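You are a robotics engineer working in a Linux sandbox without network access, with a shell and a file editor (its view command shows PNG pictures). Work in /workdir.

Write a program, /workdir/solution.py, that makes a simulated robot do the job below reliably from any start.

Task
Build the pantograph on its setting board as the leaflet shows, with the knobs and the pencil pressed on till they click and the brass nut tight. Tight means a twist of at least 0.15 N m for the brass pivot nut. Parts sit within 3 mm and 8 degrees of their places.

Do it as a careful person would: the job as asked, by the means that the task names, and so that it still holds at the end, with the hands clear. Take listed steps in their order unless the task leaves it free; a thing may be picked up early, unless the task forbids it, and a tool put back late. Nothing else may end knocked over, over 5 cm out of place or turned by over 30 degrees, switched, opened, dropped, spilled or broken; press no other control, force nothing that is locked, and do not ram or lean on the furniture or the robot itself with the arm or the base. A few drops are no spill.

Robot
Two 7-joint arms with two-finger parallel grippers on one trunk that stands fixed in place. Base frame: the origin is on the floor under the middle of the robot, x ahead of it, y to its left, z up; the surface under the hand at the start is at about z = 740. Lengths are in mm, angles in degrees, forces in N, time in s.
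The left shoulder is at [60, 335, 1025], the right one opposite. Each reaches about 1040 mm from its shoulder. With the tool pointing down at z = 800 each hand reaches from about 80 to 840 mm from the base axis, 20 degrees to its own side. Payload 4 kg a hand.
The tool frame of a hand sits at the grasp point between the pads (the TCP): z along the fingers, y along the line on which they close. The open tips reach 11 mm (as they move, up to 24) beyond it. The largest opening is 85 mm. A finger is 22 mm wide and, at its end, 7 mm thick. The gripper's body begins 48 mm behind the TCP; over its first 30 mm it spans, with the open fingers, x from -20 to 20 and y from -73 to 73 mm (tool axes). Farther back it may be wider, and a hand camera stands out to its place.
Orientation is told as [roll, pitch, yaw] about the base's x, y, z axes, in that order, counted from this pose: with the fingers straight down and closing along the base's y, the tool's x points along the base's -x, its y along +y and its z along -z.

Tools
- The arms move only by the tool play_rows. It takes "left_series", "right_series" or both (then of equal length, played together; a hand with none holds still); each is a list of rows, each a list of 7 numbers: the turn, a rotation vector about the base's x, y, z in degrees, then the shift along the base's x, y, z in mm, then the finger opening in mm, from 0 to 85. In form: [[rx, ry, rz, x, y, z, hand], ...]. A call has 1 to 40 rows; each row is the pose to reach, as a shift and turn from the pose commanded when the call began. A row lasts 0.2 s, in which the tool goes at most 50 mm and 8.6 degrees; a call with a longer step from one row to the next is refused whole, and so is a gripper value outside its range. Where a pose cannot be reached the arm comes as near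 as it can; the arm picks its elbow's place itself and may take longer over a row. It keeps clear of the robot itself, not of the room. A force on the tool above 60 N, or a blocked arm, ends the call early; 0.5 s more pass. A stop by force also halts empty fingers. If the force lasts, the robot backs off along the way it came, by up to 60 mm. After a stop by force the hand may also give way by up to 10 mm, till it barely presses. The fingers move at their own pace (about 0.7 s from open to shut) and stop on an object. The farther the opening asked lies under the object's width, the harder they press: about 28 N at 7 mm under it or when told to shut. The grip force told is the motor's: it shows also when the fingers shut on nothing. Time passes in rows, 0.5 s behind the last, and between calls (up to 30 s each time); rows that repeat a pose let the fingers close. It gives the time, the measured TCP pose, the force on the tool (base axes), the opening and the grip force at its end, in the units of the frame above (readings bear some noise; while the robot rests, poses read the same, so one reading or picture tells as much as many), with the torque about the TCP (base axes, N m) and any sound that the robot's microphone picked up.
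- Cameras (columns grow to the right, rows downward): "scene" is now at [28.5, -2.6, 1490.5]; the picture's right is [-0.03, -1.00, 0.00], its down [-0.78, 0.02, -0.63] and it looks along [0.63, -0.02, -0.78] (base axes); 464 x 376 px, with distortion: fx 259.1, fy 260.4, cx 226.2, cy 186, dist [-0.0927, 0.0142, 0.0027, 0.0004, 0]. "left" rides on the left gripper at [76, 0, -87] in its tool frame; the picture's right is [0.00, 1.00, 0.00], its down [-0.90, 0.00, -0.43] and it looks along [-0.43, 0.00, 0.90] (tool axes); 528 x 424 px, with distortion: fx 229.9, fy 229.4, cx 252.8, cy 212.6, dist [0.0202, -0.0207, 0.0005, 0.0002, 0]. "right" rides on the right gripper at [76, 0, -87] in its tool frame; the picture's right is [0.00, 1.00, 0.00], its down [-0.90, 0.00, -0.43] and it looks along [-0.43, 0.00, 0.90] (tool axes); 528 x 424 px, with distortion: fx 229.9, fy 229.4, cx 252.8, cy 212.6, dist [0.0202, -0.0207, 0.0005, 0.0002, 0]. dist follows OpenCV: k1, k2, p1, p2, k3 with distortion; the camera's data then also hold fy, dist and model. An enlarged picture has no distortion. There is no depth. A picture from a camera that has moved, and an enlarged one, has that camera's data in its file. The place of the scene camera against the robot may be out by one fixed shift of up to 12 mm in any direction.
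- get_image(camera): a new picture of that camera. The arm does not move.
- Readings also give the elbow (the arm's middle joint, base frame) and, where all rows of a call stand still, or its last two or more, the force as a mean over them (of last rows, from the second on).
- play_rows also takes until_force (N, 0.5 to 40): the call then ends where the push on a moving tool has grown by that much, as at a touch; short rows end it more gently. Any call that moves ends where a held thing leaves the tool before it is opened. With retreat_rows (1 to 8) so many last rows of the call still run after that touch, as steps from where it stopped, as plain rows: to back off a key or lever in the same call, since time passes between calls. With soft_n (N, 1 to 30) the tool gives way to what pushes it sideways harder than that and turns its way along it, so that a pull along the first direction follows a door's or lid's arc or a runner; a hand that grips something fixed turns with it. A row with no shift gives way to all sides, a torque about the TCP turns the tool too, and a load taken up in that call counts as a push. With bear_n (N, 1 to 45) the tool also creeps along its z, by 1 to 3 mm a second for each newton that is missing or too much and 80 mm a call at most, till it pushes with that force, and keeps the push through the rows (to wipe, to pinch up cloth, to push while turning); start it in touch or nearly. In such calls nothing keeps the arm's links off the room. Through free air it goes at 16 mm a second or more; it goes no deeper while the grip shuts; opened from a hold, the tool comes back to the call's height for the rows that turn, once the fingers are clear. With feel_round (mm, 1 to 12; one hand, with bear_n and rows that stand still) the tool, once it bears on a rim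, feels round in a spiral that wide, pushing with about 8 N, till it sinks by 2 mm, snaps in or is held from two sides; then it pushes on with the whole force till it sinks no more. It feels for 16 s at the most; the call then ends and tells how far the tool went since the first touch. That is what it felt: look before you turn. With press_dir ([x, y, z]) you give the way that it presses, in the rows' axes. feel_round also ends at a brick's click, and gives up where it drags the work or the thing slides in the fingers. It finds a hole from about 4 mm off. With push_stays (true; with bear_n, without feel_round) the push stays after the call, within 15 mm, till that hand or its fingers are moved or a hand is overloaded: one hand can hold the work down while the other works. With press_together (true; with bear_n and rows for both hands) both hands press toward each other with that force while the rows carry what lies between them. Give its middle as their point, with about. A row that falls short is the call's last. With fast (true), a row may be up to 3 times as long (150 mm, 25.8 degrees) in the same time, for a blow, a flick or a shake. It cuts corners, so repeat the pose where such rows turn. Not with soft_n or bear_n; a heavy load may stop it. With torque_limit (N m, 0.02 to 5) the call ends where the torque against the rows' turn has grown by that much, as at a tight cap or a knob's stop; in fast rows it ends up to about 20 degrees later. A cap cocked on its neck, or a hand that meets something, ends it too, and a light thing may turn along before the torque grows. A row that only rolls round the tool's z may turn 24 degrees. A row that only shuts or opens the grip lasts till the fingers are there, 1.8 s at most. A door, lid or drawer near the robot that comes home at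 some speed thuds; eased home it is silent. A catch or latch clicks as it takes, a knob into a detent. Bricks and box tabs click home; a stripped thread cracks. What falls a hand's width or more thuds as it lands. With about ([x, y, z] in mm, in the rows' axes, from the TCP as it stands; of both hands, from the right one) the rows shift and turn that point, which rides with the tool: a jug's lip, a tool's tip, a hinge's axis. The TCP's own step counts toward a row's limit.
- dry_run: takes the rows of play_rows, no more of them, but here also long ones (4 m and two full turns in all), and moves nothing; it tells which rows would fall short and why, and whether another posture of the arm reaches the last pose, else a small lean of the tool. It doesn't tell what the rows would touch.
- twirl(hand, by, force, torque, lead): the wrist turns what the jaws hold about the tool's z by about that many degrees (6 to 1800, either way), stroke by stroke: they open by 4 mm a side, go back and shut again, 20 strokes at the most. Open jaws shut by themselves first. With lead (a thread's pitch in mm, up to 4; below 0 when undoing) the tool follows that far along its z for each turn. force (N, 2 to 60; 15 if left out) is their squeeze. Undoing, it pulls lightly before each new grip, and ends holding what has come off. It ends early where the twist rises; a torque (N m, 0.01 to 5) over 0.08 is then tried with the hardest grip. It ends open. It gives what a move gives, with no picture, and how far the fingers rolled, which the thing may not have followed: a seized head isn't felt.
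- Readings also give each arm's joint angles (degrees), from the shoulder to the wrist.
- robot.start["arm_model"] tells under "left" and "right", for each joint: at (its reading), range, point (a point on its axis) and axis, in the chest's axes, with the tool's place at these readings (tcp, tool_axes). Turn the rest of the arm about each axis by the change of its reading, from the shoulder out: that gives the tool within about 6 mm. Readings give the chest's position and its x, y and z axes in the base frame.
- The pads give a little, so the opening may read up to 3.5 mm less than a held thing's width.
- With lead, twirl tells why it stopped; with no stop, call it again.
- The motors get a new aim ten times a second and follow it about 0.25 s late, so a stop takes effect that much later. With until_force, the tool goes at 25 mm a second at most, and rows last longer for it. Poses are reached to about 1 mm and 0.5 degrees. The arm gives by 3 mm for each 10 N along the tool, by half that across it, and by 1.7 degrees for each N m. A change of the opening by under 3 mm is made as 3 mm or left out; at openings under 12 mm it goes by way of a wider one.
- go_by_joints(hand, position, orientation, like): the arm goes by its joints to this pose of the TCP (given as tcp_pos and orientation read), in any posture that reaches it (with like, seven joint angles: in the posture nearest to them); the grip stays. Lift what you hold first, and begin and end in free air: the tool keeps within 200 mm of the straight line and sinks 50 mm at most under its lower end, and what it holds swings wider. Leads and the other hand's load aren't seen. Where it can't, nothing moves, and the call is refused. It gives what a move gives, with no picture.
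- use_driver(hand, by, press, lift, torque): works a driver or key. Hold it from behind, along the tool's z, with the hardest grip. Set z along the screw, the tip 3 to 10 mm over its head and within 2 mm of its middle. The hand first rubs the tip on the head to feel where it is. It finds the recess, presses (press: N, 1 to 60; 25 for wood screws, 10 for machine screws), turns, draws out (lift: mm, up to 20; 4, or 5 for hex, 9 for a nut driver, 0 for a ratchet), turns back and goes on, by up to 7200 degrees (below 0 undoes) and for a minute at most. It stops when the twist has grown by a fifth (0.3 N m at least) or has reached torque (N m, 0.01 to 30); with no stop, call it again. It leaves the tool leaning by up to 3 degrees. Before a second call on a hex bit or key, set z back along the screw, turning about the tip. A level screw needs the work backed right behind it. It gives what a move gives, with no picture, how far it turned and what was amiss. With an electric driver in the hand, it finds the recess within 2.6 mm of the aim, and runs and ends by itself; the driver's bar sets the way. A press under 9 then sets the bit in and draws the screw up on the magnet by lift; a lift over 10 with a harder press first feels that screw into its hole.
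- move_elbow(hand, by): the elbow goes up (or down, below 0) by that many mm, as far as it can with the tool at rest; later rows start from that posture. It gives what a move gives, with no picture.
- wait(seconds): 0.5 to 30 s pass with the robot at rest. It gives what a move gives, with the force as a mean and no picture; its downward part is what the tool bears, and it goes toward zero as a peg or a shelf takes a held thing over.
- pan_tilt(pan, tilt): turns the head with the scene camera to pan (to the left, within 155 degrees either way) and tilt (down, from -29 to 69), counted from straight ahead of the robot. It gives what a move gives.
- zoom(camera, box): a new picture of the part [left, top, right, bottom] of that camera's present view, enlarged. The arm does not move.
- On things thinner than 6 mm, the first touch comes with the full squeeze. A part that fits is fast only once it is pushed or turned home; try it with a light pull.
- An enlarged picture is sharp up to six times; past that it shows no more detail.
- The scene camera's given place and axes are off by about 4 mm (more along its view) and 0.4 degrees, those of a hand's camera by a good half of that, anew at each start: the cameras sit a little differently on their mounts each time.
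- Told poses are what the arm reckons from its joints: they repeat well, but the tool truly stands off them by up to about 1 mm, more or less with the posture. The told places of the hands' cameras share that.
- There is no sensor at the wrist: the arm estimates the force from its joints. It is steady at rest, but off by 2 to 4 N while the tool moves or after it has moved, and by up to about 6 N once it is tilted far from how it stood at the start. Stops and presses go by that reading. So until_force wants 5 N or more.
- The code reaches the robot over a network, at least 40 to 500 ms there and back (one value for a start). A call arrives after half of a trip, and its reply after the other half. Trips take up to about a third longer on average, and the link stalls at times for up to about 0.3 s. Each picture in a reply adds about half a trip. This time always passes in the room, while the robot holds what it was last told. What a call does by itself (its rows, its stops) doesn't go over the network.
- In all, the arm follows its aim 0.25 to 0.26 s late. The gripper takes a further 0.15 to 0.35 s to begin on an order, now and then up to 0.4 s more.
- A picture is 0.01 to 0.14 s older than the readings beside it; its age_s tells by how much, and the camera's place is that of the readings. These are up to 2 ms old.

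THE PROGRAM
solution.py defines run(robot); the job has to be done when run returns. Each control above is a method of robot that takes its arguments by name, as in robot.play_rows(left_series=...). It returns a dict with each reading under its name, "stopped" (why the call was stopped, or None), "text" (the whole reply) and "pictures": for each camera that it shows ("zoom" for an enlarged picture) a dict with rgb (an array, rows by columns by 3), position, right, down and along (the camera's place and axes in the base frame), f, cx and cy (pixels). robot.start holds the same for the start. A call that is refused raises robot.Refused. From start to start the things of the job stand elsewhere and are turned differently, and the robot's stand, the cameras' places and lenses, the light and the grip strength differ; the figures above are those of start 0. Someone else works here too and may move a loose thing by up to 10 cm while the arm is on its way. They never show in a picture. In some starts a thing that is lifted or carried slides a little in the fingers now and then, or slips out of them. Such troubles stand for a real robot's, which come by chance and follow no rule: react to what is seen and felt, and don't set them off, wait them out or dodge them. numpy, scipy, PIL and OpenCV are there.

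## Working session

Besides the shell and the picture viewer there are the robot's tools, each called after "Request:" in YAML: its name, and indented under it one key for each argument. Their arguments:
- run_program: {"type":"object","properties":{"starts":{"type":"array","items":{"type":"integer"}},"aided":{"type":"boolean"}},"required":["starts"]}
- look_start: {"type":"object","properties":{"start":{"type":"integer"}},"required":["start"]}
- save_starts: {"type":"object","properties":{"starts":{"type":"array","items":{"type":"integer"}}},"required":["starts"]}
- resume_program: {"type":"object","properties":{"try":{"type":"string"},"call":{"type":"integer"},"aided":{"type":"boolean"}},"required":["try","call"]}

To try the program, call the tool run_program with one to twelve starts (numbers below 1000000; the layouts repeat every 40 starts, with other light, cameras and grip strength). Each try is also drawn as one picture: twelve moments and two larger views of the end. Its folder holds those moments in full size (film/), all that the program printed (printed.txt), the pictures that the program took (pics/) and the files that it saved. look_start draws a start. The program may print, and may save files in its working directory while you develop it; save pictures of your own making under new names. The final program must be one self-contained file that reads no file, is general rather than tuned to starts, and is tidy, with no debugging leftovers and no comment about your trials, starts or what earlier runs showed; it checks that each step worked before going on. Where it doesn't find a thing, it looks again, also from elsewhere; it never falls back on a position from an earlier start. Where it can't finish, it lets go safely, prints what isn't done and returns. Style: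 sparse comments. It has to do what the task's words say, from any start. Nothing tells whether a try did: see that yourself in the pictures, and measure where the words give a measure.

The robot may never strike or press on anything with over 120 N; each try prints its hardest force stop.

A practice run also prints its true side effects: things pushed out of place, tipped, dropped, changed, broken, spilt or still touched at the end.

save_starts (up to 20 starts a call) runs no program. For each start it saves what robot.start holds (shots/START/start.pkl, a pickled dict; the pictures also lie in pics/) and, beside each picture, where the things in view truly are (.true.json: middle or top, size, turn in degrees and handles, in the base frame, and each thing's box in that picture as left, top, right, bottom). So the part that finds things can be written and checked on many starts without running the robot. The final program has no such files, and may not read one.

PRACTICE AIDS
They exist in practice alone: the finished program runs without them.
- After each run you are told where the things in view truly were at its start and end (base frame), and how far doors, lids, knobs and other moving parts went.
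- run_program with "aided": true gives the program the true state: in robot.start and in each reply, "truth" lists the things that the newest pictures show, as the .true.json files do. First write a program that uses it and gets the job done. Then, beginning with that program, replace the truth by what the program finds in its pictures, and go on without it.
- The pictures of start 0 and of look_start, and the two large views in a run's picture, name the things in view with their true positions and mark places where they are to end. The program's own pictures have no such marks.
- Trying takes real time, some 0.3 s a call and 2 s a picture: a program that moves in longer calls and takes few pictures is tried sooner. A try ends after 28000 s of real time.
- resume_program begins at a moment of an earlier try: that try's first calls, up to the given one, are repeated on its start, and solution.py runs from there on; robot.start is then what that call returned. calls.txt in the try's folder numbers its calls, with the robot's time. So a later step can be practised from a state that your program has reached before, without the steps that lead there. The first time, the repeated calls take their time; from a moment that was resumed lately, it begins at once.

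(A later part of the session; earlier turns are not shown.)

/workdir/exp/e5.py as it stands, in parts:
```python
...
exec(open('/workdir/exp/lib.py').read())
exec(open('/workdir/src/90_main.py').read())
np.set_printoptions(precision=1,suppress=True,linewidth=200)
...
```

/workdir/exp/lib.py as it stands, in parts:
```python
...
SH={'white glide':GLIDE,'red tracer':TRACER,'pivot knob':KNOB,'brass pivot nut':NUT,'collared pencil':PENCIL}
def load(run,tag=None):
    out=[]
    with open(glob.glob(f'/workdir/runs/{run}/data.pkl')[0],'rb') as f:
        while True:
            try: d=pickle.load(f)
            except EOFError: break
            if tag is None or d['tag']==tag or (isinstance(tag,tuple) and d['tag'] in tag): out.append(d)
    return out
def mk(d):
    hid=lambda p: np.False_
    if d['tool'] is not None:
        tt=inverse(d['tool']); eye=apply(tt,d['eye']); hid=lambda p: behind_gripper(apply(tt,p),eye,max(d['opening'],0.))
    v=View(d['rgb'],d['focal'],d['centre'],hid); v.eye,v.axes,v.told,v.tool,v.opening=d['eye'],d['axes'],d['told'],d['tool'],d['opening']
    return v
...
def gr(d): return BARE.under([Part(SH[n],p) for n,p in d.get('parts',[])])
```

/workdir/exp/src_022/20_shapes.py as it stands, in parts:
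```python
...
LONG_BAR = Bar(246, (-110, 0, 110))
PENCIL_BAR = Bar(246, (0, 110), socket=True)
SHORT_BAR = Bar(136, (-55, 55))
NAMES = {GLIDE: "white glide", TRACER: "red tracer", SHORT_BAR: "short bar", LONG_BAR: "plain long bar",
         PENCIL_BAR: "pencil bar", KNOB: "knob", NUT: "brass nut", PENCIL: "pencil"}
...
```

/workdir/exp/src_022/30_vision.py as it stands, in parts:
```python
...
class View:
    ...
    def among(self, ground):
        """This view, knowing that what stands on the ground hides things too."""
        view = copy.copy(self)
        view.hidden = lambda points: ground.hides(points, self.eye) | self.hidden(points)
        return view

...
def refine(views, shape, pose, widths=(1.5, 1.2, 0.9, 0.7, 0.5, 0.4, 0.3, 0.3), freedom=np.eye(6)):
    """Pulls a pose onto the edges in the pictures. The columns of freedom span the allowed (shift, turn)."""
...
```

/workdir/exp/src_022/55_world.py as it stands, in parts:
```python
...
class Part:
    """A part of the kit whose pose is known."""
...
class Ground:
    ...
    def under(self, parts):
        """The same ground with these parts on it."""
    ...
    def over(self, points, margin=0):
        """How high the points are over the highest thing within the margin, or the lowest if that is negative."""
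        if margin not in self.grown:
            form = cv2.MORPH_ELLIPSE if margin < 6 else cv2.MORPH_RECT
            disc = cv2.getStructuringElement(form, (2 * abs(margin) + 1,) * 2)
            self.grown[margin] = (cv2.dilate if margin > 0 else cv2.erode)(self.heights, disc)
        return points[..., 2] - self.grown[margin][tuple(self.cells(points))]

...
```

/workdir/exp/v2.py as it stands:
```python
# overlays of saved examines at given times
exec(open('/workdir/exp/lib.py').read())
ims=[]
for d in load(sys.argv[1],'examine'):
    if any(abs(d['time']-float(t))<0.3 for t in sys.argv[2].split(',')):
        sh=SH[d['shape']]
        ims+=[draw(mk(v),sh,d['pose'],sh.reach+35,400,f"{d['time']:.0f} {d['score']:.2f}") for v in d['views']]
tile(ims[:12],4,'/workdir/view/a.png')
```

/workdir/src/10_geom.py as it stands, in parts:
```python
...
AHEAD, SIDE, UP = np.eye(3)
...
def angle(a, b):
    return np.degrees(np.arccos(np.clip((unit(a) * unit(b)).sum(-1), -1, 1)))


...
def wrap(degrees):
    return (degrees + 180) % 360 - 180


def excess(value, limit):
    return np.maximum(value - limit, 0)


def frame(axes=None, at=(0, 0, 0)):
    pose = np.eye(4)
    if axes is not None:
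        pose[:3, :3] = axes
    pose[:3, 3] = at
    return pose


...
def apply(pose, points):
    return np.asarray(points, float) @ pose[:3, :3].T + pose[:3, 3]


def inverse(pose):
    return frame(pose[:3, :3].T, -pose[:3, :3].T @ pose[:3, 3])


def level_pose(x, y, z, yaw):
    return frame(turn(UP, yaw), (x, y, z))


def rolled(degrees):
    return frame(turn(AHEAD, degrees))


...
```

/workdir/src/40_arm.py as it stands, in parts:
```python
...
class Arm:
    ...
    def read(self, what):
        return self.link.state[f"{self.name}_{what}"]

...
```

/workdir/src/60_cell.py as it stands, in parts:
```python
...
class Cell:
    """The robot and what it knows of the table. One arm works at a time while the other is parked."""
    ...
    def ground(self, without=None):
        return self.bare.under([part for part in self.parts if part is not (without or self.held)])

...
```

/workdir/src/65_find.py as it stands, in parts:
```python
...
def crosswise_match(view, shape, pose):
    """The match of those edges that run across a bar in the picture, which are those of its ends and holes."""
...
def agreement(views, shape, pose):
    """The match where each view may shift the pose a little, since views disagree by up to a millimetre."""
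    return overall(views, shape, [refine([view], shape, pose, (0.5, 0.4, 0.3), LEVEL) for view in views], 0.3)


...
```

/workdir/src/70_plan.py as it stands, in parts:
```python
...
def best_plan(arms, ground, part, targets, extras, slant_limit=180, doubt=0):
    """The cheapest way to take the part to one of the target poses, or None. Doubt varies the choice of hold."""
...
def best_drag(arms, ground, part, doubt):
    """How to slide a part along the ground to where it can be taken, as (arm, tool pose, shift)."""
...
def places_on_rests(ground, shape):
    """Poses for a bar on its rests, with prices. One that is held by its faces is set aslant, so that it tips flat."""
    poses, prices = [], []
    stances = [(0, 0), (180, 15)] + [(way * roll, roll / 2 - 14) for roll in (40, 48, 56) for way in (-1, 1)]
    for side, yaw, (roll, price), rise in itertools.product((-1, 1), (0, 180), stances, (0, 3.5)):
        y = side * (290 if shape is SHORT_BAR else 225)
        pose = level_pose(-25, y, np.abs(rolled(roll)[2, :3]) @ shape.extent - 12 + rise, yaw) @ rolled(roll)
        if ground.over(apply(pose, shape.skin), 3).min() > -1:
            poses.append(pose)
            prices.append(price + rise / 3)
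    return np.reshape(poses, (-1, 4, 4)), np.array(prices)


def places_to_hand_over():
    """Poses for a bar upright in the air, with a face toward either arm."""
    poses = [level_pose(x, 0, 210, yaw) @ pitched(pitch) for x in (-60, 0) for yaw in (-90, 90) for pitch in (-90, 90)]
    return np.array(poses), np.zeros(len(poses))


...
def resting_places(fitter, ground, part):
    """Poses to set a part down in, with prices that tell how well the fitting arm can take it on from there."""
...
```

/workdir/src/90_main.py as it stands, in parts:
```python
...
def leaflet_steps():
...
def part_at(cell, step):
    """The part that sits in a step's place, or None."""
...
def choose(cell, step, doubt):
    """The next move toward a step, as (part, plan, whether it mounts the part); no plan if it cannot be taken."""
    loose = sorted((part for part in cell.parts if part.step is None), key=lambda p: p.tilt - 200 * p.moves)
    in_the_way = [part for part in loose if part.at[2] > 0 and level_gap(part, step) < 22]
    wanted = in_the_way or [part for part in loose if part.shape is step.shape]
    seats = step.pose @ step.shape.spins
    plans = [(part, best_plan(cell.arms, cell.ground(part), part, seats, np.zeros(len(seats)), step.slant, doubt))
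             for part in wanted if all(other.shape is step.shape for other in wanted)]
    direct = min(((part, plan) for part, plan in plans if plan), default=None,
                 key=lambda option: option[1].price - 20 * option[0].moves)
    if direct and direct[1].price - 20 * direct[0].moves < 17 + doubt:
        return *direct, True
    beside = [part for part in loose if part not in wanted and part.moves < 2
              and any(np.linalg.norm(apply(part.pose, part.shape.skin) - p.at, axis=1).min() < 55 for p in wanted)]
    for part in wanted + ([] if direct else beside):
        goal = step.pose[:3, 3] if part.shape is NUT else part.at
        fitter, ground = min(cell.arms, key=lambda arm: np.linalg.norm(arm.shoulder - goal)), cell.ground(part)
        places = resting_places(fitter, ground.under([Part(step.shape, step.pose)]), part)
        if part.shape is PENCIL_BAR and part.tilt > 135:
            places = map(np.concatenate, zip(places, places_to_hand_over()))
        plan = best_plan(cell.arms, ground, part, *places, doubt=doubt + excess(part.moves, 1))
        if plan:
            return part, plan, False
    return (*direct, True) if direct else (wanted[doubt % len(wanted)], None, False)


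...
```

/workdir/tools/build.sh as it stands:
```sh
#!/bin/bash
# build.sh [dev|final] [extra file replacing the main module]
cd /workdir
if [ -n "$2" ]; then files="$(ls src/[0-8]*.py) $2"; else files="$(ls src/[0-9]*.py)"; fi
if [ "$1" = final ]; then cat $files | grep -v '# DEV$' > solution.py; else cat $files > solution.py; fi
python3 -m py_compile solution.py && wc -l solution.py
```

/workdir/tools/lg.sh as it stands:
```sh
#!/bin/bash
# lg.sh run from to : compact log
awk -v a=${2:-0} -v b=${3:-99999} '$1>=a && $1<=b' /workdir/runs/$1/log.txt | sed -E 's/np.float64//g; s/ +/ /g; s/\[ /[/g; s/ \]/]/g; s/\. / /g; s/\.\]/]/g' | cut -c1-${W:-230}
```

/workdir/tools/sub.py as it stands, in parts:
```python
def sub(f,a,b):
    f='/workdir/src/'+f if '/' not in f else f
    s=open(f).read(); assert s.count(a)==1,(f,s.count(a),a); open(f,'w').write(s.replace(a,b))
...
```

```bash
cd /workdir && python3 - <<'EOF'
exec(open('tools/sub.py').read())
sub('70_plan.py','''    for side, yaw, (roll, price), rise in itertools.product((-1, 1), (0, 180), stances, (0, 3.5)):
        y = side * (290 if shape is SHORT_BAR else 225)
        pose = level_pose(-25, y, np.abs(rolled(roll)[2, :3]) @ shape.extent - 12 + rise, yaw) @ rolled(roll)
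        if ground.over(apply(pose, shape.skin), 3).min() > -1:
            poses.append(pose)
            prices.append(price + rise / 3)
''','''    rests = [(-25, 290, 0)] if shape is SHORT_BAR else [(-25, 225, 0), (-44, 290, 6)]
    for (x, y, extra), side, yaw, (roll, price), rise in itertools.product(rests, (-1, 1), (0, 180), stances, (0, 3.5)):
        pose = level_pose(x, side * y, np.abs(rolled(roll)[2, :3]) @ shape.extent - 12 + rise, yaw) @ rolled(roll)
        if ground.over(apply(pose, shape.skin), 3).min() > -1:
            poses.append(pose)
            prices.append(price + extra + rise / 3)
''')
sub('90_main.py','''        places = resting_places(fitter, ground.under([Part(step.shape, step.pose)]), part)
        if part.shape is PENCIL_BAR and part.tilt > 135:
            places = map(np.concatenate, zip(places, places_to_hand_over()))
        plan = best_plan(cell.arms, ground, part, *places, doubt=doubt + excess(part.moves, 1))
''','''        poses, prices = resting_places(fitter, ground.under([Part(step.shape, step.pose)]), part)
        if part in beside:
            prices = np.where(np.linalg.norm(poses[:, :3, 3] - part.at, axis=1) > 40, prices, np.inf)
        elif part.shape is PENCIL_BAR and part.tilt > 135:
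            poses, prices = map(np.concatenate, zip((poses, prices), places_to_hand_over()))
        plan = best_plan(cell.arms, ground, part, poses, prices, doubt=doubt + excess(part.moves, 1))
''')
EOF
python3 exp/e5.py 023_start9 470.4;  python3 exp/e5.py 023_start2 $(W=185 tools/lg.sh 023_start2 380 430 | grep -E "examine short" | tail -1| awk '{print $1}')
cat > exp/p1.py <<'EOF'
# plan for a short bar lying in the channel beside the board, pencil bar moved away
exec(open('/workdir/exp/lib.py').read())
exec(open('/workdir/src/90_main.py').read())
np.set_printoptions(precision=1,suppress=True,linewidth=200)
class R: Refused=Exception
run='023_start9'
R.start=pickle.load(open(f"/workdir/shots/9/start.pkl",'rb'))
cell=Cell(R); cal=load(run,'cal')
for arm,c in zip(cell.arms[::-1],cal):
    v=c['views'][0]; arm.camera.base=frame(v['axes'].T,v['eye'])@inverse(v['told'])
steps=leaflet_steps(); d=[d for d in load(run,'examine') if abs(d['time']-470.4)<0.3][0]
for x,y,yaw in [(-33,-199.4,4),(10,-196,4),(-25,-190,0),(20,-188,0),(-70,-187,0),(-25,-204,0)]:
    cell.parts=[Part(SH[n],p) for n,p in d['parts']]
    for s in steps: part_at(cell,s)
    pb=[p for p in cell.parts if p.shape is PENCIL_BAR][0]; pb.pose=level_pose(-44,-290,-8,180); pb.moves=1
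    part=Part(SHORT_BAR,level_pose(x,y,-16,yaw)); cell.parts.append(part)
    p,plan,mount=choose(cell,steps[6],0)
    print((x,y),NAMES[p.shape],mount,plan and (round(plan.price,1),plan.opening))
    if not plan: best_drag(cell.arms,cell.ground(part),part,0)
EOF
python3 exp/p1.py
```

```text
short bar 0.74 -> 0.74 [ -33.  -199.4  -16. ] 0 5.0
   pencil bar False ('left', np.float64(21.4), array([   0.,    0., -180.]), array([   0.,    0., -180.]), array([-25., 225.,  -8.]), 0, np.float64(20.0), (np.float64(33.0), np.float64(33.0)), array([-110. ,    0. ,   16.8])) 2.6
short bar 0.58 -> 0.58 [ -22.8 -204.2  -15.5] 0 2.0
   short bar True ('left', np.float64(3.8), array([   0.,   10., -180.]), array([  0. ,  10. , 140.5]), array([-27.6, -35. ,  16. ]), 0, np.float64(20.0), (np.float64(33.0), np.float64(33.0)), array([-3.2, -0. , 18. ])) 0.6
(-33, -199.4) short bar True (np.float64(16.9), (np.float64(27.0), np.float64(33.0)))
(10, -196) short bar False None
  drags [(27, [-48.0, -3.0]), (98, [-24.0, -2.0]), (98, [12.0, 1.0]), (98, [-12.0, -1.0])]
(-25, -190) short bar False None
  drags [(8, [-0.0, -24.0]), (8, [-12.0, -21.0]), (9, [-0.0, -48.0]), (97, [48.0, 0.0]), (98, [24.0, 0.0])]
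(20, -188) short bar False None
  drags [(97, [-48.0, 0.0]), (98, [-24.0, 0.0]), (98, [-12.0, 0.0]), (98, [-10.0, -6.0]), (98, [10.0, -6.0])]
(-70, -187) short bar False None
  drags [(8, [-0.0, -24.0]), (9, [-0.0, -48.0]), (9, [24.0, -42.0]), (9, [42.0, -24.0]), (10, [12.0, -21.0])]
(-25, -204) short bar True (np.float64(12.1), (np.float64(27.0), np.float64(33.0)))
```

```bash
cd /workdir && tools/build.sh dev; python3 tools/names.py | grep -v "unused local"
```

```text
2096 solution.py
undefined []
unused ['_']
unused methods []
long [1139, 1153, 1214, 1291, 1499, 1540]
```

Request:
run_program:
  starts: [2,9,12,13,16,17,18,19]
  aided: true

```text
start 2: the program ran to its end; ended at 803 s after 466 calls; force stops 0; side effects: none; picture: runs/024_start2/film.png
truly, at the start (base frame, mm): white glide middle [783.0, 421.0, 764.0], turned -96.0 degrees; white glide middle [673.0, 466.0, 751.0], turned 175.0 degrees; red tracer middle [486.0, 120.0, 776.0], turned -150.0 degrees; white glide middle [738.0, 402.0, 776.0], turned -9.0 degrees; plain long bar middle [620.0, 215.0, 764.0], turned -180.0 degrees; short bar middle [620.0, 280.0, 764.0], turned -180.0 degrees; pencil bar middle [620.0, -235.0, 770.0], turned -180.0 degrees; short bar middle [620.0, -300.0, 764.0], turned -180.0 degrees; pivot knob middle [476.0, -111.0, 759.0], turned 17.0 degrees; pivot knob middle [490.0, -289.0, 759.0], turned -39.0 degrees; pivot knob middle [737.0, -366.0, 759.0], turned -136.0 degrees; pivot knob middle [584.0, -476.0, 747.0], turned -75.0 degrees; brass pivot nut middle [475.0, -445.0, 753.0], turned -10.0 degrees; collared pencil middle [745.0, -310.0, 801.0], turned -90.0 degrees; setting board middle [645.0, -10.0, 776.0], turned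 -90.0 degrees; pantograph parts board middle [620.0, -10.0, 774.0], turned -90.0 degrees
truly, at the end (base frame, mm): white glide middle [744.0, -10.0, 783.0], turned -127.0 degrees; white glide middle [660.0, -80.0, 783.0], turned 164.0 degrees; red tracer middle [575.0, -10.0, 783.0], turned -166.0 degrees; white glide middle [660.0, 60.0, 783.0], turned -68.0 degrees; plain long bar middle [660.0, 60.0, 788.0], turned 140.0 degrees; short bar middle [618.0, -45.0, 788.0], turned 140.0 degrees; pencil bar middle [660.0, -80.0, 802.0], turned -140.0 degrees; short bar middle [617.0, 25.0, 796.0], turned -141.0 degrees; pivot knob middle [476.0, -111.0, 759.0], turned 17.0 degrees; pivot knob middle [490.0, -289.0, 759.0], turned -39.0 degrees; pivot knob middle [737.0, -366.0, 759.0], turned -136.0 degrees; pivot knob middle [584.0, -476.0, 747.0], turned -75.0 degrees; brass pivot nut middle [475.0, -445.0, 753.0], turned -10.0 degrees; collared pencil middle [745.0, -310.0, 801.0], turned -90.0 degrees

start 9: the program ran to its end; ended at 621 s after 363 calls; force stops 0; side effects: none; picture: runs/024_start9/film.png
truly, at the start (base frame, mm): white glide middle [467.0, 109.0, 776.0], turned 136.0 degrees; white glide middle [516.0, 310.0, 776.0], turned 12.0 degrees; red tracer middle [765.0, 455.0, 776.0], turned 162.0 degrees; white glide middle [501.0, 362.0, 776.0], turned -91.0 degrees; plain long bar middle [620.0, 265.0, 764.0], turned -180.0 degrees; short bar middle [620.0, 330.0, 764.0], turned -180.0 degrees; pencil bar middle [620.0, -185.0, 770.0], turned -180.0 degrees; short bar middle [620.0, -250.0, 764.0], turned -180.0 degrees; pivot knob middle [774.0, -345.0, 759.0], turned -30.0 degrees; pivot knob middle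 [724.0, -317.0, 759.0], turned 118.0 degrees; pivot knob middle [430.0, -316.0, 747.0], turned 92.0 degrees; pivot knob middle [519.0, -264.0, 759.0], turned 60.0 degrees; brass pivot nut middle [577.0, -378.0, 759.0], turned 162.0 degrees; collared pencil middle [745.0, -260.0, 801.0], turned -90.0 degrees; pantograph parts board middle [620.0, 40.0, 774.0], turned -90.0 degrees; setting board middle [645.0, 40.0, 776.0], turned -90.0 degrees
truly, at the end (base frame, mm): white glide middle [660.0, -30.0, 783.0], turned 107.0 degrees; white glide middle [745.0, 41.0, 783.0], turned 42.0 degrees; red tracer middle [576.0, 41.0, 783.0], turned 113.0 degrees; white glide middle [660.0, 111.0, 783.0], turned -121.0 degrees; plain long bar middle [660.0, 111.0, 788.0], turned 140.0 degrees; short bar middle [618.0, 6.0, 788.0], turned 140.0 degrees; pencil bar middle [660.0, -29.0, 802.0], turned -140.0 degrees; short bar middle [619.0, 76.0, 796.0], turned -141.0 degrees; pivot knob middle [774.0, -345.0, 759.0], turned -30.0 degrees; pivot knob middle [724.0, -317.0, 759.0], turned 118.0 degrees; pivot knob middle [430.0, -316.0, 747.0], turned 92.0 degrees; pivot knob middle [519.0, -264.0, 759.0], turned 60.0 degrees; brass pivot nut middle [577.0, -378.0, 759.0], turned 162.0 degrees; collared pencil middle [745.0, -260.0, 801.0], turned -90.0 degrees

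start 12: the program ran to its end; ended at 635 s after 364 calls; force stops 0; side effects: none; picture: runs/024_start12/film.png
truly, at the start (base frame, mm): white glide middle [418.0, 94.0, 776.0], turned -123.0 degrees; white glide middle [431.0, 200.0, 776.0], turned -109.0 degrees; red tracer middle [699.0, 360.0, 751.0], turned 0.0 degrees; white glide middle [605.0, 321.0, 764.0], turned -118.0 degrees; plain long bar middle [570.0, 115.0, 764.0], turned -180.0 degrees; short bar middle [570.0, 180.0, 764.0], turned -180.0 degrees; pencil bar middle [570.0, -335.0, 770.0], turned -180.0 degrees; short bar middle [570.0, -400.0, 764.0], turned -180.0 degrees; pivot knob middle [699.0, -496.0, 759.0], turned -139.0 degrees; pivot knob middle [438.0, -271.0, 759.0], turned 83.0 degrees; pivot knob middle [404.0, -307.0, 747.0], turned 47.0 degrees; pivot knob middle [404.0, -438.0, 747.0], turned 142.0 degrees; brass pivot nut middle [418.0, -207.0, 759.0], turned -105.0 degrees; collared pencil middle [695.0, -410.0, 801.0], turned -90.0 degrees; setting board middle [595.0, -110.0, 776.0], turned -90.0 degrees; pantograph parts board middle [570.0, -110.0, 774.0], turned -90.0 degrees
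truly, at the end (base frame, mm): white glide middle [695.0, -110.0, 783.0], turned -153.0 degrees; white glide middle [610.0, -40.0, 783.0], turned -125.0 degrees; red tracer middle [526.0, -110.0, 783.0], turned -36.0 degrees; white glide middle [610.0, -180.0, 783.0], turned -124.0 degrees; plain long bar middle [611.0, -40.0, 788.0], turned 140.0 degrees; short bar middle [568.0, -74.0, 796.0], turned -141.0 degrees; pencil bar middle [610.0, -179.0, 802.0], turned -140.0 degrees; short bar middle [568.0, -145.0, 788.0], turned 140.0 degrees; pivot knob middle [699.0, -496.0, 759.0], turned -139.0 degrees; pivot knob middle [438.0, -271.0, 759.0], turned 83.0 degrees; pivot knob middle [404.0, -307.0, 747.0], turned 47.0 degrees; pivot knob middle [404.0, -438.0, 747.0], turned 142.0 degrees; brass pivot nut middle [418.0, -207.0, 759.0], turned -105.0 degrees; collared pencil middle [695.0, -410.0, 801.0], turned -90.0 degrees

start 13: the program ran to its end; ended at 736 s after 392 calls; force stops 0; side effects: none; picture: runs/024_start13/film.png
truly, at the start (base frame, mm): white glide middle [503.0, 390.0, 776.0], turned 61.0 degrees; white glide middle [496.0, 140.0, 776.0], turned -126.0 degrees; red tracer middle [604.0, 423.0, 764.0], turned 64.0 degrees; white glide middle [690.0, 403.0, 776.0], turned -15.0 degrees; plain long bar middle [620.0, 215.0, 764.0], turned -180.0 degrees; short bar middle [620.0, 280.0, 764.0], turned -180.0 degrees; pencil bar middle [620.0, -235.0, 770.0], turned -180.0 degrees; short bar middle [620.0, -300.0, 764.0], turned -180.0 degrees; pivot knob middle [491.0, -382.0, 759.0], turned -116.0 degrees; pivot knob middle [453.0, -350.0, 747.0], turned -137.0 degrees; pivot knob middle [747.0, -441.0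, 749.0], turned 178.0 degrees; pivot knob middle [451.0, -423.0, 749.0], turned 103.0 degrees; brass pivot nut middle [453.0, -131.0, 750.0], turned -173.0 degrees; collared pencil middle [745.0, -310.0, 801.0], turned -90.0 degrees; setting board middle [645.0, -10.0, 776.0], turned -90.0 degrees; pantograph parts board middle [620.0, -10.0, 774.0], turned -90.0 degrees
truly, at the end (base frame, mm): white glide middle [660.0, 60.0, 783.0], turned 75.0 degrees; white glide middle [745.0, -10.0, 783.0], turned -157.0 degrees; red tracer middle [575.0, -10.0, 783.0], turned 79.0 degrees; white glide middle [660.0, -80.0, 783.0], turned -57.0 degrees; plain long bar middle [660.0, 60.0, 788.0], turned 140.0 degrees; short bar middle [618.0, 25.0, 796.0], turned -141.0 degrees; pencil bar middle [661.0, -80.0, 802.0], turned -141.0 degrees; short bar middle [618.0, -45.0, 788.0], turned 140.0 degrees; pivot knob middle [491.0, -382.0, 759.0], turned -116.0 degrees; pivot knob middle [453.0, -350.0, 747.0], turned -137.0 degrees; pivot knob middle [747.0, -441.0, 749.0], turned 178.0 degrees; pivot knob middle [451.0, -423.0, 749.0], turned 103.0 degrees; brass pivot nut middle [453.0, -129.0, 749.0], turned -168.0 degrees; collared pencil middle [745.0, -310.0, 801.0], turned -90.0 degrees

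start 16: the program ran to its end; ended at 686 s after 383 calls; force stops 0; side effects: none; picture: runs/024_start16/film.png
truly, at the start (base frame, mm): white glide middle [619.0, 469.0, 753.0], turned -17.0 degrees; white glide middle [510.0, 467.0, 764.0], turned -92.0 degrees; red tracer middle [732.0, 470.0, 764.0], turned 124.0 degrees; white glide middle [417.0, 361.0, 776.0], turned 30.0 degrees; plain long bar middle [570.0, 265.0, 764.0], turned -180.0 degrees; short bar middle [570.0, 330.0, 764.0], turned 180.0 degrees; pencil bar middle [570.0, -185.0, 770.0], turned -180.0 degrees; short bar middle [570.0, -250.0, 764.0], turned 180.0 degrees; pivot knob middle [548.0, -394.0, 747.0], turned -32.0 degrees; pivot knob middle [404.0, -71.0, 747.0], turned -34.0 degrees; pivot knob middle [601.0, -379.0, 759.0], turned 38.0 degrees; pivot knob middle [668.0, -390.0, 747.0], turned 88.0 degrees; brass pivot nut middle [444.0, -2.0, 759.0], turned -170.0 degrees; collared pencil middle [695.0, -260.0, 801.0], turned -90.0 degrees; setting board middle [595.0, 40.0, 776.0], turned -90.0 degrees; pantograph parts board middle [570.0, 40.0, 774.0], turned -90.0 degrees
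truly, at the end (base frame, mm): white glide middle [610.0, -30.0, 783.0], turned 101.0 degrees; white glide middle [609.0, 110.0, 783.0], turned -141.0 degrees; red tracer middle [525.0, 40.0, 783.0], turned 78.0 degrees; white glide middle [695.0, 40.0, 783.0], turned -123.0 degrees; plain long bar middle [610.0, 110.0, 788.0], turned 141.0 degrees; short bar middle [568.0, 5.0, 788.0], turned 140.0 degrees; pencil bar middle [611.0, -30.0, 802.0], turned -141.0 degrees; short bar middle [567.0, 75.0, 796.0], turned -140.0 degrees; pivot knob middle [548.0, -394.0, 747.0], turned -32.0 degrees; pivot knob middle [404.0, -71.0, 747.0], turned -34.0 degrees; pivot knob middle [601.0, -379.0, 759.0], turned 38.0 degrees; pivot knob middle [668.0, -390.0, 747.0], turned 88.0 degrees; brass pivot nut middle [444.0, -2.0, 759.0], turned -170.0 degrees

start 17: the program ran to its end; ended at 747 s after 388 calls; force stops 0; side effects: none; picture: runs/024_start17/film.png
truly, at the start (base frame, mm): white glide middle [452.0, 253.0, 764.0], turned 160.0 degrees; white glide middle [518.0, 298.0, 776.0], turned 116.0 degrees; red tracer middle [660.0, 401.0, 776.0], turned 135.0 degrees; white glide middle [786.0, 420.0, 764.0], turned 40.0 degrees; plain long bar middle [620.0, 215.0, 764.0], turned -180.0 degrees; short bar middle [620.0, 280.0, 764.0], turned -180.0 degrees; pencil bar middle [620.0, -235.0, 770.0], turned -180.0 degrees; short bar middle [620.0, -300.0, 764.0], turned -180.0 degrees; pivot knob middle [475.0, -89.0, 759.0], turned 149.0 degrees; pivot knob middle [420.0, -337.0, 747.0], turned 110.0 degrees; pivot knob middle [448.0, -401.0, 749.0], turned 90.0 degrees; pivot knob middle [657.0, -381.0, 759.0], turned 21.0 degrees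; brass pivot nut middle [789.0, -421.0, 747.0], turned 23.0 degrees; collared pencil middle [745.0, -310.0, 801.0], turned -90.0 degrees; pantograph parts board middle [620.0, -10.0, 774.0], turned -90.0 degrees; setting board middle [645.0, -10.0, 776.0], turned -90.0 degrees
truly, at the end (base frame, mm): white glide middle [660.0, -80.0, 783.0], turned -155.0 degrees; white glide middle [660.0, 61.0, 783.0], turned 101.0 degrees; red tracer middle [576.0, -10.0, 783.0], turned 89.0 degrees; white glide middle [745.0, -10.0, 783.0], turned 9.0 degrees; plain long bar middle [661.0, 60.0, 788.0], turned 141.0 degrees; short bar middle [618.0, 26.0, 796.0], turned -140.0 degrees; pencil bar middle [660.0, -79.0, 802.0], turned -140.0 degrees; short bar middle [619.0, -45.0, 788.0], turned 140.0 degrees; pivot knob middle [475.0, -89.0, 759.0], turned 149.0 degrees; pivot knob middle [420.0, -337.0, 747.0], turned 110.0 degrees; pivot knob middle [448.0, -401.0, 749.0], turned 90.0 degrees; pivot knob middle [657.0, -381.0, 759.0], turned 21.0 degrees; brass pivot nut middle [789.0, -421.0, 747.0], turned 23.0 degrees; collared pencil middle [745.0, -310.0, 801.0], turned -90.0 degrees

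start 18: the program ran to its end; ended at 1158 s after 584 calls; force stops 0; side effects: none; picture: runs/024_start18/film.png
truly, at the start (base frame, mm): white glide middle [407.0, 30.0, 753.0], turned -152.0 degrees; white glide middle [519.0, 373.0, 764.0], turned -77.0 degrees; red tracer middle [420.0, 154.0, 776.0], turned 10.0 degrees; white glide middle [468.0, 231.0, 776.0], turned 113.0 degrees; plain long bar middle [570.0, 165.0, 764.0], turned -180.0 degrees; short bar middle [570.0, 230.0, 764.0], turned -180.0 degrees; pencil bar middle [570.0, -285.0, 770.0], turned -180.0 degrees; short bar middle [570.0, -350.0, 764.0], turned -180.0 degrees; pivot knob middle [468.0, -357.0, 759.0], turned -54.0 degrees; pivot knob middle [556.0, -439.0, 759.0], turned -7.0 degrees; pivot knob middle [587.0, -490.0, 749.0], turned -3.0 degrees; pivot knob middle [598.0, -449.0, 759.0], turned 12.0 degrees; brass pivot nut middle [467.0, -471.0, 759.0], turned 8.0 degrees; collared pencil middle [695.0, -360.0, 801.0], turned -90.0 degrees; setting board middle [595.0, -60.0, 776.0], turned -90.0 degrees; pantograph parts board middle [570.0, -60.0, 774.0], turned -90.0 degrees
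truly, at the end (base frame, mm): white glide middle [610.0, -129.0, 783.0], turned -154.0 degrees; white glide middle [695.0, -59.0, 783.0], turned -43.0 degrees; red tracer middle [525.0, -59.0, 783.0], turned -5.0 degrees; white glide middle [610.0, 11.0, 783.0], turned 82.0 degrees; plain long bar middle [610.0, 11.0, 788.0], turned 140.0 degrees; short bar middle [567.0, -94.0, 788.0], turned 141.0 degrees; pencil bar middle [610.0, -129.0, 802.0], turned -140.0 degrees; short bar middle [567.0, -24.0, 796.0], turned -141.0 degrees; pivot knob middle [468.0, -357.0, 759.0], turned -54.0 degrees; pivot knob middle [556.0, -439.0, 759.0], turned -7.0 degrees; pivot knob middle [587.0, -490.0, 749.0], turned -3.0 degrees; pivot knob middle [598.0, -449.0, 759.0], turned 12.0 degrees; brass pivot nut middle [467.0, -471.0, 759.0], turned 8.0 degrees; collared pencil middle [695.0, -360.0, 801.0], turned -90.0 degrees

start 19: the program ran to its end; ended at 751 s after 376 calls; force stops 0; side effects: none; picture: runs/024_start19/film.png
truly, at the start (base frame, mm): white glide middle [697.0, 369.0, 764.0], turned 90.0 degrees; white glide middle [784.0, 314.0, 751.0], turned -90.0 degrees; red tracer middle [517.0, 382.0, 751.0], turned -1.0 degrees; white glide middle [458.0, 255.0, 776.0], turned 77.0 degrees; plain long bar middle [570.0, 165.0, 764.0], turned -180.0 degrees; short bar middle [570.0, 230.0, 764.0], turned -180.0 degrees; pencil bar middle [570.0, -285.0, 770.0], turned -180.0 degrees; short bar middle [570.0, -350.0, 764.0], turned -180.0 degrees; pivot knob middle [405.0, -440.0, 749.0], turned 75.0 degrees; pivot knob middle [478.0, -327.0, 759.0], turned 170.0 degrees; pivot knob middle [468.0, -537.0, 749.0], turned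 -9.0 degrees; pivot knob middle [423.0, -246.0, 759.0], turned -143.0 degrees; brass pivot nut middle [404.0, -401.0, 749.0], turned 10.0 degrees; collared pencil middle [695.0, -360.0, 801.0], turned -90.0 degrees; setting board middle [595.0, -60.0, 776.0], turned -90.0 degrees; pantograph parts board middle [570.0, -60.0, 774.0], turned -90.0 degrees
truly, at the end (base frame, mm): white glide middle [695.0, -60.0, 783.0], turned 58.0 degrees; white glide middle [610.0, -129.0, 783.0], turned -88.0 degrees; red tracer middle [526.0, -59.0, 783.0], turned 144.0 degrees; white glide middle [610.0, 11.0, 783.0], turned 49.0 degrees; plain long bar middle [610.0, 10.0, 788.0], turned 140.0 degrees; short bar middle [568.0, -24.0, 796.0], turned -141.0 degrees; pencil bar middle [609.0, -129.0, 802.0], turned -142.0 degrees; short bar middle [568.0, -94.0, 788.0], turned 140.0 degrees; pivot knob middle [405.0, -440.0, 749.0], turned 75.0 degrees; pivot knob middle [478.0, -327.0, 759.0], turned 170.0 degrees; pivot knob middle [468.0, -537.0, 749.0], turned -9.0 degrees; pivot knob middle [423.0, -246.0, 759.0], turned -143.0 degrees; brass pivot nut middle [404.0, -401.0, 749.0], turned 11.0 degrees; collared pencil middle [695.0, -360.0, 801.0], turned -90.0 degrees
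```

```bash
cd /workdir && cat runs/024_start*/log.txt | grep inspect | awk '{print $NF, $4,$5,$6,$7,$8,$9}' | sort -n | head -12; W=150 tools/lg.sh 024_start18 330 1200 | grep -E "TROUBLE|== |SABO|doubtful|examine" | cut -c1-135 | head -60
```

```text
0.33 the pencil bar [-0.69 0.31 0.
0.41 the white glide in the left
0.41 the white glide in the right
0.45 the white glide in the left
0.46 the plain long bar [ 0.81
0.46 the red tracer in the tracer
0.46 the white glide in the left
0.46 the white glide in the left
0.46 the white glide in the left
0.46 the white glide in the left
0.46 the white glide in the right
0.47 the white glide in the right
 338.8 #180 == the plain long bar mount left price 4.56 part [-25.03 225.02 -8.15] 0.0 pick [0 0 -180] place [0 0 140.48] to [14.85 70 
 352.8 #187 SABOTAGE the plain long bar [-25.78 135.13 113.56] [-54.1 0.1 153.95]
 361.7 #193 TROUBLE sabotage
 367.2 #197 examine plain long bar [8.93 133.36 10] -> [-0.2 132.4 7.88] tilt 90.43 score 0.1
 378.8 #201 examine plain long bar [14.85 70 16] -> [15.19 69.64 8.26] tilt 0.0 score 0.16
 400.9 #210 examine plain long bar [36.9 214.77 -3.5] -> [39.48 212.32 -0.56] tilt 7.33 score 0.68
 406.6 #214 == the plain long bar mount left price 4.56 part [39.48 212.32 -0.56] 7.33 pick [6.67 3.06 155.06] place [0 0 140.48] to [1
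 427.4 #228 == the lower short bar mount left price 3.28 part [-25.33 289.75 -8] 0.0 pick [0 0 -179.99] place [0 0 140.48] to [-27.57 -
 438.4 #234 SABOTAGE the lower short bar [-27.05 -8.07 78.36] [0 -0.1 143.85]
 447.2 #240 TROUBLE sabotage
 451.7 #244 examine short bar [-27.98 -7.89 10] -> [-24.62 -3.25 4.23] tilt 0.0 score 0.77
 457.2 #248 == the lower short bar mount left price 6.37 part [-24.62 -3.25 4.23] 0.0 pick [0 0 146.11] place [0 0 140.48] to [-27.57 -
 476.1 #262 == the upper short bar mount right price 2.75 part [-25.63 -290.3 -8.19] 0.0 pick [0 0 179.95] place [0 0 -140.48] to [-27.
 496.1 #270 SABOTAGE the upper short bar [-27.15 7.21 103.91] [61.4 0.3 -143.96]
 505.1 #276 TROUBLE sabotage
 510.5 #280 examine short bar [-18.59 -4.92 10] -> [-2.32 -14.8 3.13] tilt 3.48 score 0.1
 520.2 #284 examine short bar [-27.57 35 24] -> [-23.98 31.91 26.65] tilt 14.62 score 0.19
 546.1 #299 examine short bar [20.43 -30.33 1.5] -> [23.32 -36.36 24.57] tilt 82.33 score 0.62
 553.1 #303 == short bar move right price 18.9 part [23.32 -36.36 24.57] 82.33 pick [7.68 -2.47 -162.97] place [42.44 7.41 -173.27] to 
 579.5 #320 examine short bar [-24.77 -289.87 1.57] -> [-23.11 -280.59 -8.19] tilt 0.0 score 0.8
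 579.5 #320 == the upper short bar mount right price 2.83 part [-23.11 -280.59 -8.19] 0.0 pick [0 0 -179.72] place [0 0 -140.48] to [-2
 600.1 #334 == the pencil bar mount right price 4.79 part [-25.15 -225.06 -8.32] 0.0 pick [0 -10 179.95] place [0 -10 -140.48] to [14.8
 615.1 #341 SABOTAGE the pencil bar [-23.03 -134.1 114.51] [-71.8 -10.1 -153.66]
 624.2 #347 TROUBLE sabotage
 629.9 #351 examine pencil bar [-1.19 -110.05 10] -> [-3.13 -84.07 10.6] tilt 162.27 score 0.13
 642.5 #355 examine pencil bar [14.85 -70 24] -> [14.78 -69.39 16.52] tilt 174.84 score 0.11
 662.1 #363 examine pencil bar [163.56 80.95 -30.5] -> [126.88 61.73 -10.96] tilt 77.73 score 0.33
 682.6 #369 examine pencil bar [-25.12 -89.69 1.5] -> [-25.75 -88.81 9.73] tilt 90.19 score 0.57
 694.0 #373 == pencil bar move right price 15.6 part [-25.75 -88.81 9.73] 90.19 pick [0.19 -0.11 176.59] place [-50 0 180] to [-25 -225
 724.1 #392 examine pencil bar [-25.26 -224.96 0.56] -> [-23.07 -235.91 -8.35] tilt 0.0 score 0.61
 724.1 #392 == the pencil bar mount right price 5.19 part [-23.07 -235.91 -8.35] 0.0 pick [0 0 178.8] place [0 0 -140.48] to [14.85 -70
 740.9 #399 SABOTAGE the pencil bar [-9.31 -89.73 99.41] [60.8 -0.2 -140.26]
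 749.7 #405 TROUBLE sabotage
 755.9 #409 examine pencil bar [24.93 -80.78 10] -> [41.61 -113.4 12.34] tilt 111.96 score 0.35
 765.7 #413 == pencil bar move right price 24.77 part [44.21 -116.54 3.92] 180.0 pick [0 0 -141.37] place [0 0 180] to [-25 -225 -4.5] 
 791.1 #429 examine pencil bar [-24.64 -224.8 -3.75] -> [-26.68 -223.83 -6.09] tilt 180.0 score 0.43
 810.7 #438 examine pencil bar [-24.27 -224.09 -10.5] -> [-26.22 -223.9 -5.91] tilt 180.0 score 0.45
 818.3 #442 examine pencil bar [163.56 80.95 -30.5] -> [127.99 33.1 -3.26] tilt 92.37 score 0.31
 838.1 #450 examine pencil bar [-24.27 -224.09 -10.5] -> [-26.48 -223.96 -6.1] tilt 180.0 score 0.44
 850.1 #454 examine pencil bar [163.56 80.95 -30.5] -> [128.44 69.82 -3.79] tilt 100.76 score 0.28
 868.3 #462 examine pencil bar [19.56 -223.2 -10.5] -> [-22.97 -221.02 -10.47] tilt 24.29 score 0.44
 880.4 #466 examine pencil bar [153.2 -51.25 -30.5] -> [127.96 -26.79 0.22] tilt 99.54 score 0.3
 894.3 #470 examine pencil bar [-32.8 -224.72 -10.5] -> [-26.28 -223.82 -6.11] tilt 180.0 score 0.43
 902.5 #474 examine pencil bar [141.93 -96.37 -30.5] -> [125.39 -33.61 -13.08] tilt 90.86 score 0.0
 921.9 #482 examine pencil bar [13.19 -224.79 -10.5] -> [-26.27 -224.17 -6.3] tilt 0.0 score 0.43
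 934.8 #486 examine pencil bar [2.53 -223.16 -10.5] -> [-26.23 -224 -6.16] tilt 180.0 score 0.45
 953.4 #494 examine pencil bar [-38.51 -224.49 -10.5] -> [-26.56 -224.03 -6.37] tilt 180.0 score 0.45
 966.8 #498 examine pencil bar [-102.41 -220.93 -10.5] -> [-25.58 -224.47 -3.66] tilt 25.21 score 0.49
 966.8 #498 == the pencil bar mount right price 16.79 part [-25.58 -224.47 -3.66] 25.21 pick [-25.62 -10.44 -175.61] place [0 -10 39.52
 986.8 #507 TROUBLE the right arm was stopped: stopped in row 6 (right hand): the held thing left the tool; the commanded pose is now t
 991.6 #511 examine pencil bar [-20.63 -219.83 -10] -> [-34.04 -204.2 -6.57] tilt 155.03 score 0.77
1000.8 #515 == pencil bar move right price 38.03 part [-34.04 -204.2 -6.57] 155.03 pick [24.84 -2.66 -176.76] place [0 0 180] to [-25 2
1017.7 #524 TROUBLE the right arm was stopped: stopped in row 16 (right hand): the held thing left the tool; the commanded pose is now 
1031.8 #530 examine pencil bar [-24.9 225.53 -10] -> [-25.33 224.45 -6.13] tilt 180.0 score 0.51
1038.4 #534 == pencil bar move left price 10.9 part [-25.33 224.45 -6.13] 180.0 pick [0 -30 178.79] place [0 60 90] to [-60 0 210] 90.0
1110.6 #563 examine pencil bar [-24.94 224.68 -5.07] -> [-25.01 224.11 -8.04] tilt 0.0 score 0.65
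1110.6 #563 == the pencil bar mount right price 9.22 part [-25.01 224.11 -8.04] 0.0 pick [-0 -20 0.07] place [0 -20 -140.48] to [14.85 
```

```bash
cd /workdir && cat > exp/b5.py <<'EOF'
exec(open('/workdir/exp/lib.py').read())
np.set_printoptions(precision=2,suppress=True,linewidth=200)
for dd in sorted(sum((glob.glob(f'/workdir/runs/{r}_start*') for r in sys.argv[1:]),[])):
    run=dd.split('/')[-1]
    for d in load(run,'examine'):
        sh=SH[d['shape']]
        if sh is not PENCIL_BAR or not 0.3<d['score']<0.58: continue
        g=gr(d); A=[mk(v).among(g) for v in d['views']]; p=d['pose']
        print(run,round(d['time']),p[:3,3].round(),round(angle(p[:3,2],UP)),round(agreement(A,sh,p),2),round(agreement(A,LONG_BAR,p),2),np.array([crosswise_match(a,LONG_BAR,p) for a in A]),flush=True)
EOF
python3 exp/b5.py 024; python3 exp/v2.py 024_start18 791.1,868.3,966.8,765.7,755.9
```

```text
024_start12 497 [ -25. -225.   -6.] 180 0.49 0.47 [0.36 0.37]
024_start13 572 [  11. -176.    4.] 156 0.45 0.45 [0.21 0.19]
024_start13 690 [ 4. 28. 30.] 10 0.54 0.53 [0.54 0.39]
024_start16 560 [125.  11.   9.] 92 0.35 0.36 [0.18 0.01]
024_start17 633 [ -24. -225.   -6.] 180 0.52 0.51 [0.39 0.49]
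024_start18 662 [127.  62. -11.] 78 0.33 0.33 [0.12 0.  ]
024_start18 683 [-26. -89.  10.] 90 0.57 0.54 [0.1  0.33]
024_start18 791 [ -27. -224.   -6.] 180 0.43 0.41 [0.48 0.26]
024_start18 811 [ -26. -224.   -6.] 180 0.45 0.42 [0.27 0.42]
024_start18 818 [128.  33.  -3.] 92 0.31 0.34 [0.02 0.11]
024_start18 838 [ -26. -224.   -6.] 180 0.44 0.42 [0.28 0.45]
024_start18 850 [129.  82.  -6.] 88 0.31 0.32 [0.02 0.09]
024_start18 868 [ -26. -224.   -7.] 0 0.44 0.47 [0.48 0.49]
024_start18 880 [163. -65. -16.] 92 0.0 0.0 [0. 0.]
024_start18 894 [ -26. -224.   -6.] 180 0.43 0.43 [0.42 0.25]
024_start18 902 [126. -62.  -6.] 101 0.41 0.38 [0.21 0.02]
024_start18 922 [ -26. -224.   -6.] 0 0.43 0.44 [0.44 0.49]
024_start18 935 [ -26. -224.   -6.] 180 0.45 0.42 [0.43 0.37]
024_start18 953 [ -27. -224.   -6.] 180 0.45 0.45 [0.24 0.46]
024_start18 967 [ -26. -224.   -4.] 25 0.49 0.49 [0.21 0.45]
024_start18 1032 [-25. 224.  -6.] 180 0.51 0.5 [0.47 0.38]
024_start2 138 [ -24. -225.   -7.] 0 0.54 0.44 [0.29 0.35]
024_start2 473 [ -28. -225.   -8.] 0 0.54 0.43 [0.36 0.26]
024_start2 624 [-26. 189. -10.] 90 0.49 0.5 [0.26 0.28]
024_start2 737 [-21.  84.  30.] 84 0.53 0.53 [0.31 0.21]
```

View /workdir/view/a.png

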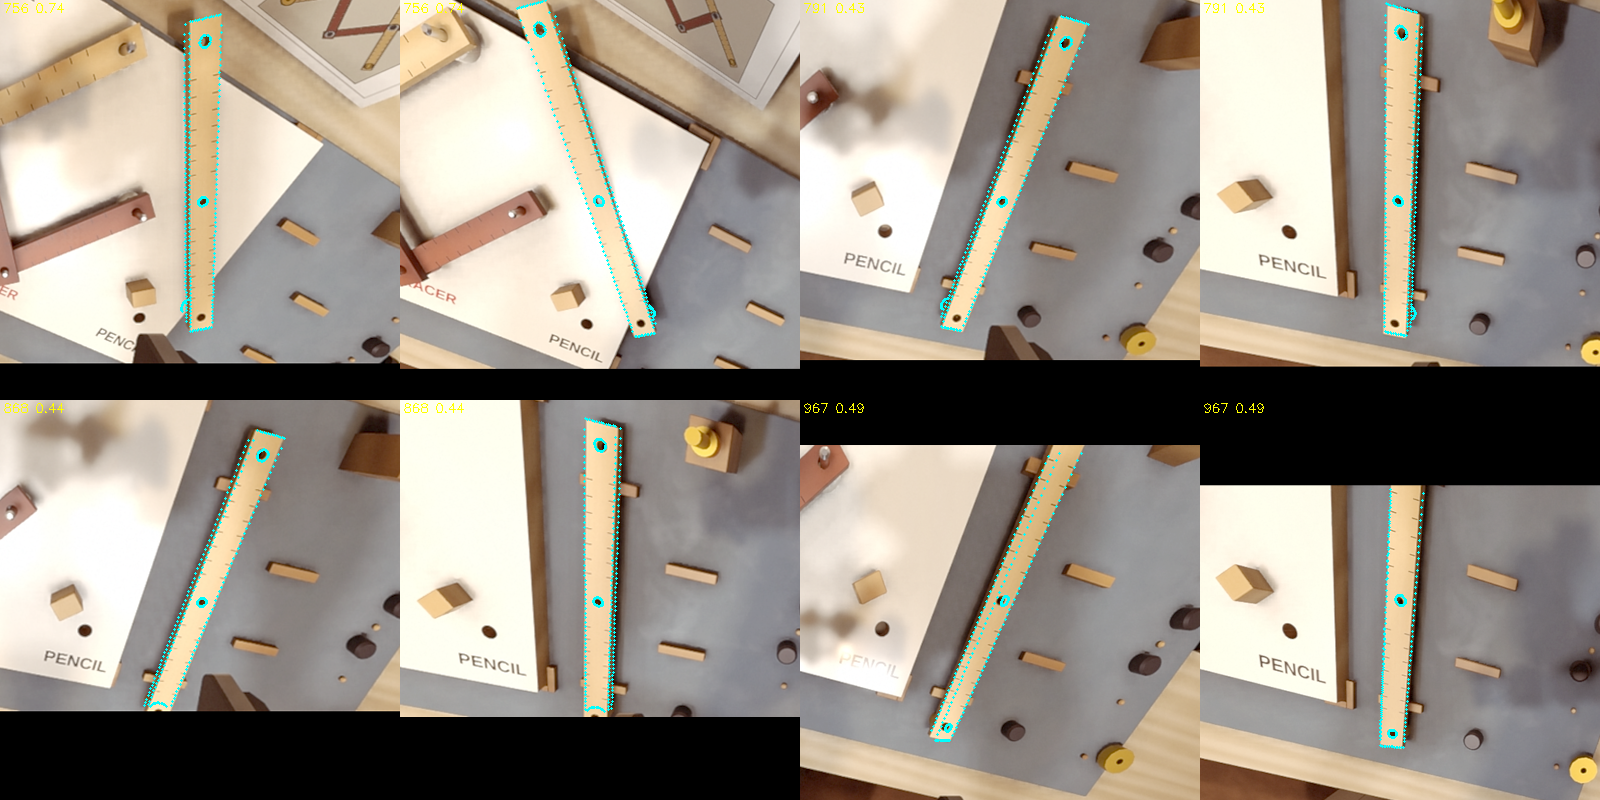

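```bash
cd /workdir && cat > exp/b6.py <<'EOF'
exec(open('/workdir/exp/lib.py').read())
np.set_printoptions(precision=2,suppress=True,linewidth=200)
N=[]
for dd in sorted(sum((glob.glob(f'/workdir/runs/{r}_start*') for r in sys.argv[1:]),[])):
    run=dd.split('/')[-1]
    for d in load(run,'examine'):
        sh=SH[d['shape']]; p=d['pose']
        if not isinstance(sh,Bar) or d['score']<0.42 or abs(p[0,3]+25)>4 or min(abs(abs(p[1,3])-225),abs(abs(p[1,3])-290))>3 or abs(p[2,2])<0.99: continue
        g=gr(d); A=[mk(v).among(g) for v in d['views']]
        q=refine(A,sh,p); q=refine(A,sh,q,(0.5,0.4,0.3,0.3)); r,pi,_=Rotation.from_matrix(q[:3,:3]).as_euler('xyz',degrees=True)
        if p[2,2]<0: print(run,round(d['time']),'down',round(wrap(r-180),1),round(pi,2),round(agreement(A,sh,p),2),round(agreement(A,sh,q),2))
        else: N.append((abs(r),abs(pi),agreement(A,sh,p),agreement(A,sh,q)))
print(len(N),np.percentile(N,[0,5,50,90,98,100],axis=0))
EOF
python3 exp/b6.py 024 023
```

```text
023_start10 715 down 0.3 1.14 0.5 0.62
023_start12 943 down 0.2 1.16 0.5 0.59
024_start12 497 down 0.3 1.18 0.49 0.6
024_start17 633 down 0.1 1.14 0.52 0.72
024_start18 791 down 0.2 1.32 0.43 0.62
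024_start18 811 down 0.4 1.28 0.45 0.61
024_start18 838 down 0.3 1.24 0.44 0.61
024_start18 894 down -0.4 -1.31 0.43 0.65
024_start18 935 down 0.2 1.27 0.45 0.6
024_start18 953 down -0.3 -1.28 0.45 0.65
024_start18 1032 down 0.2 1.12 0.51 0.63
88 [[0.   0.   0.43 0.54]
 [0.02 0.02 0.55 0.56]
 [0.15 0.08 0.7  0.7 ]
 [0.41 0.19 0.84 0.84]
 [0.52 0.53 0.85 0.85]
 [0.6  1.27 0.86 0.86]]
```

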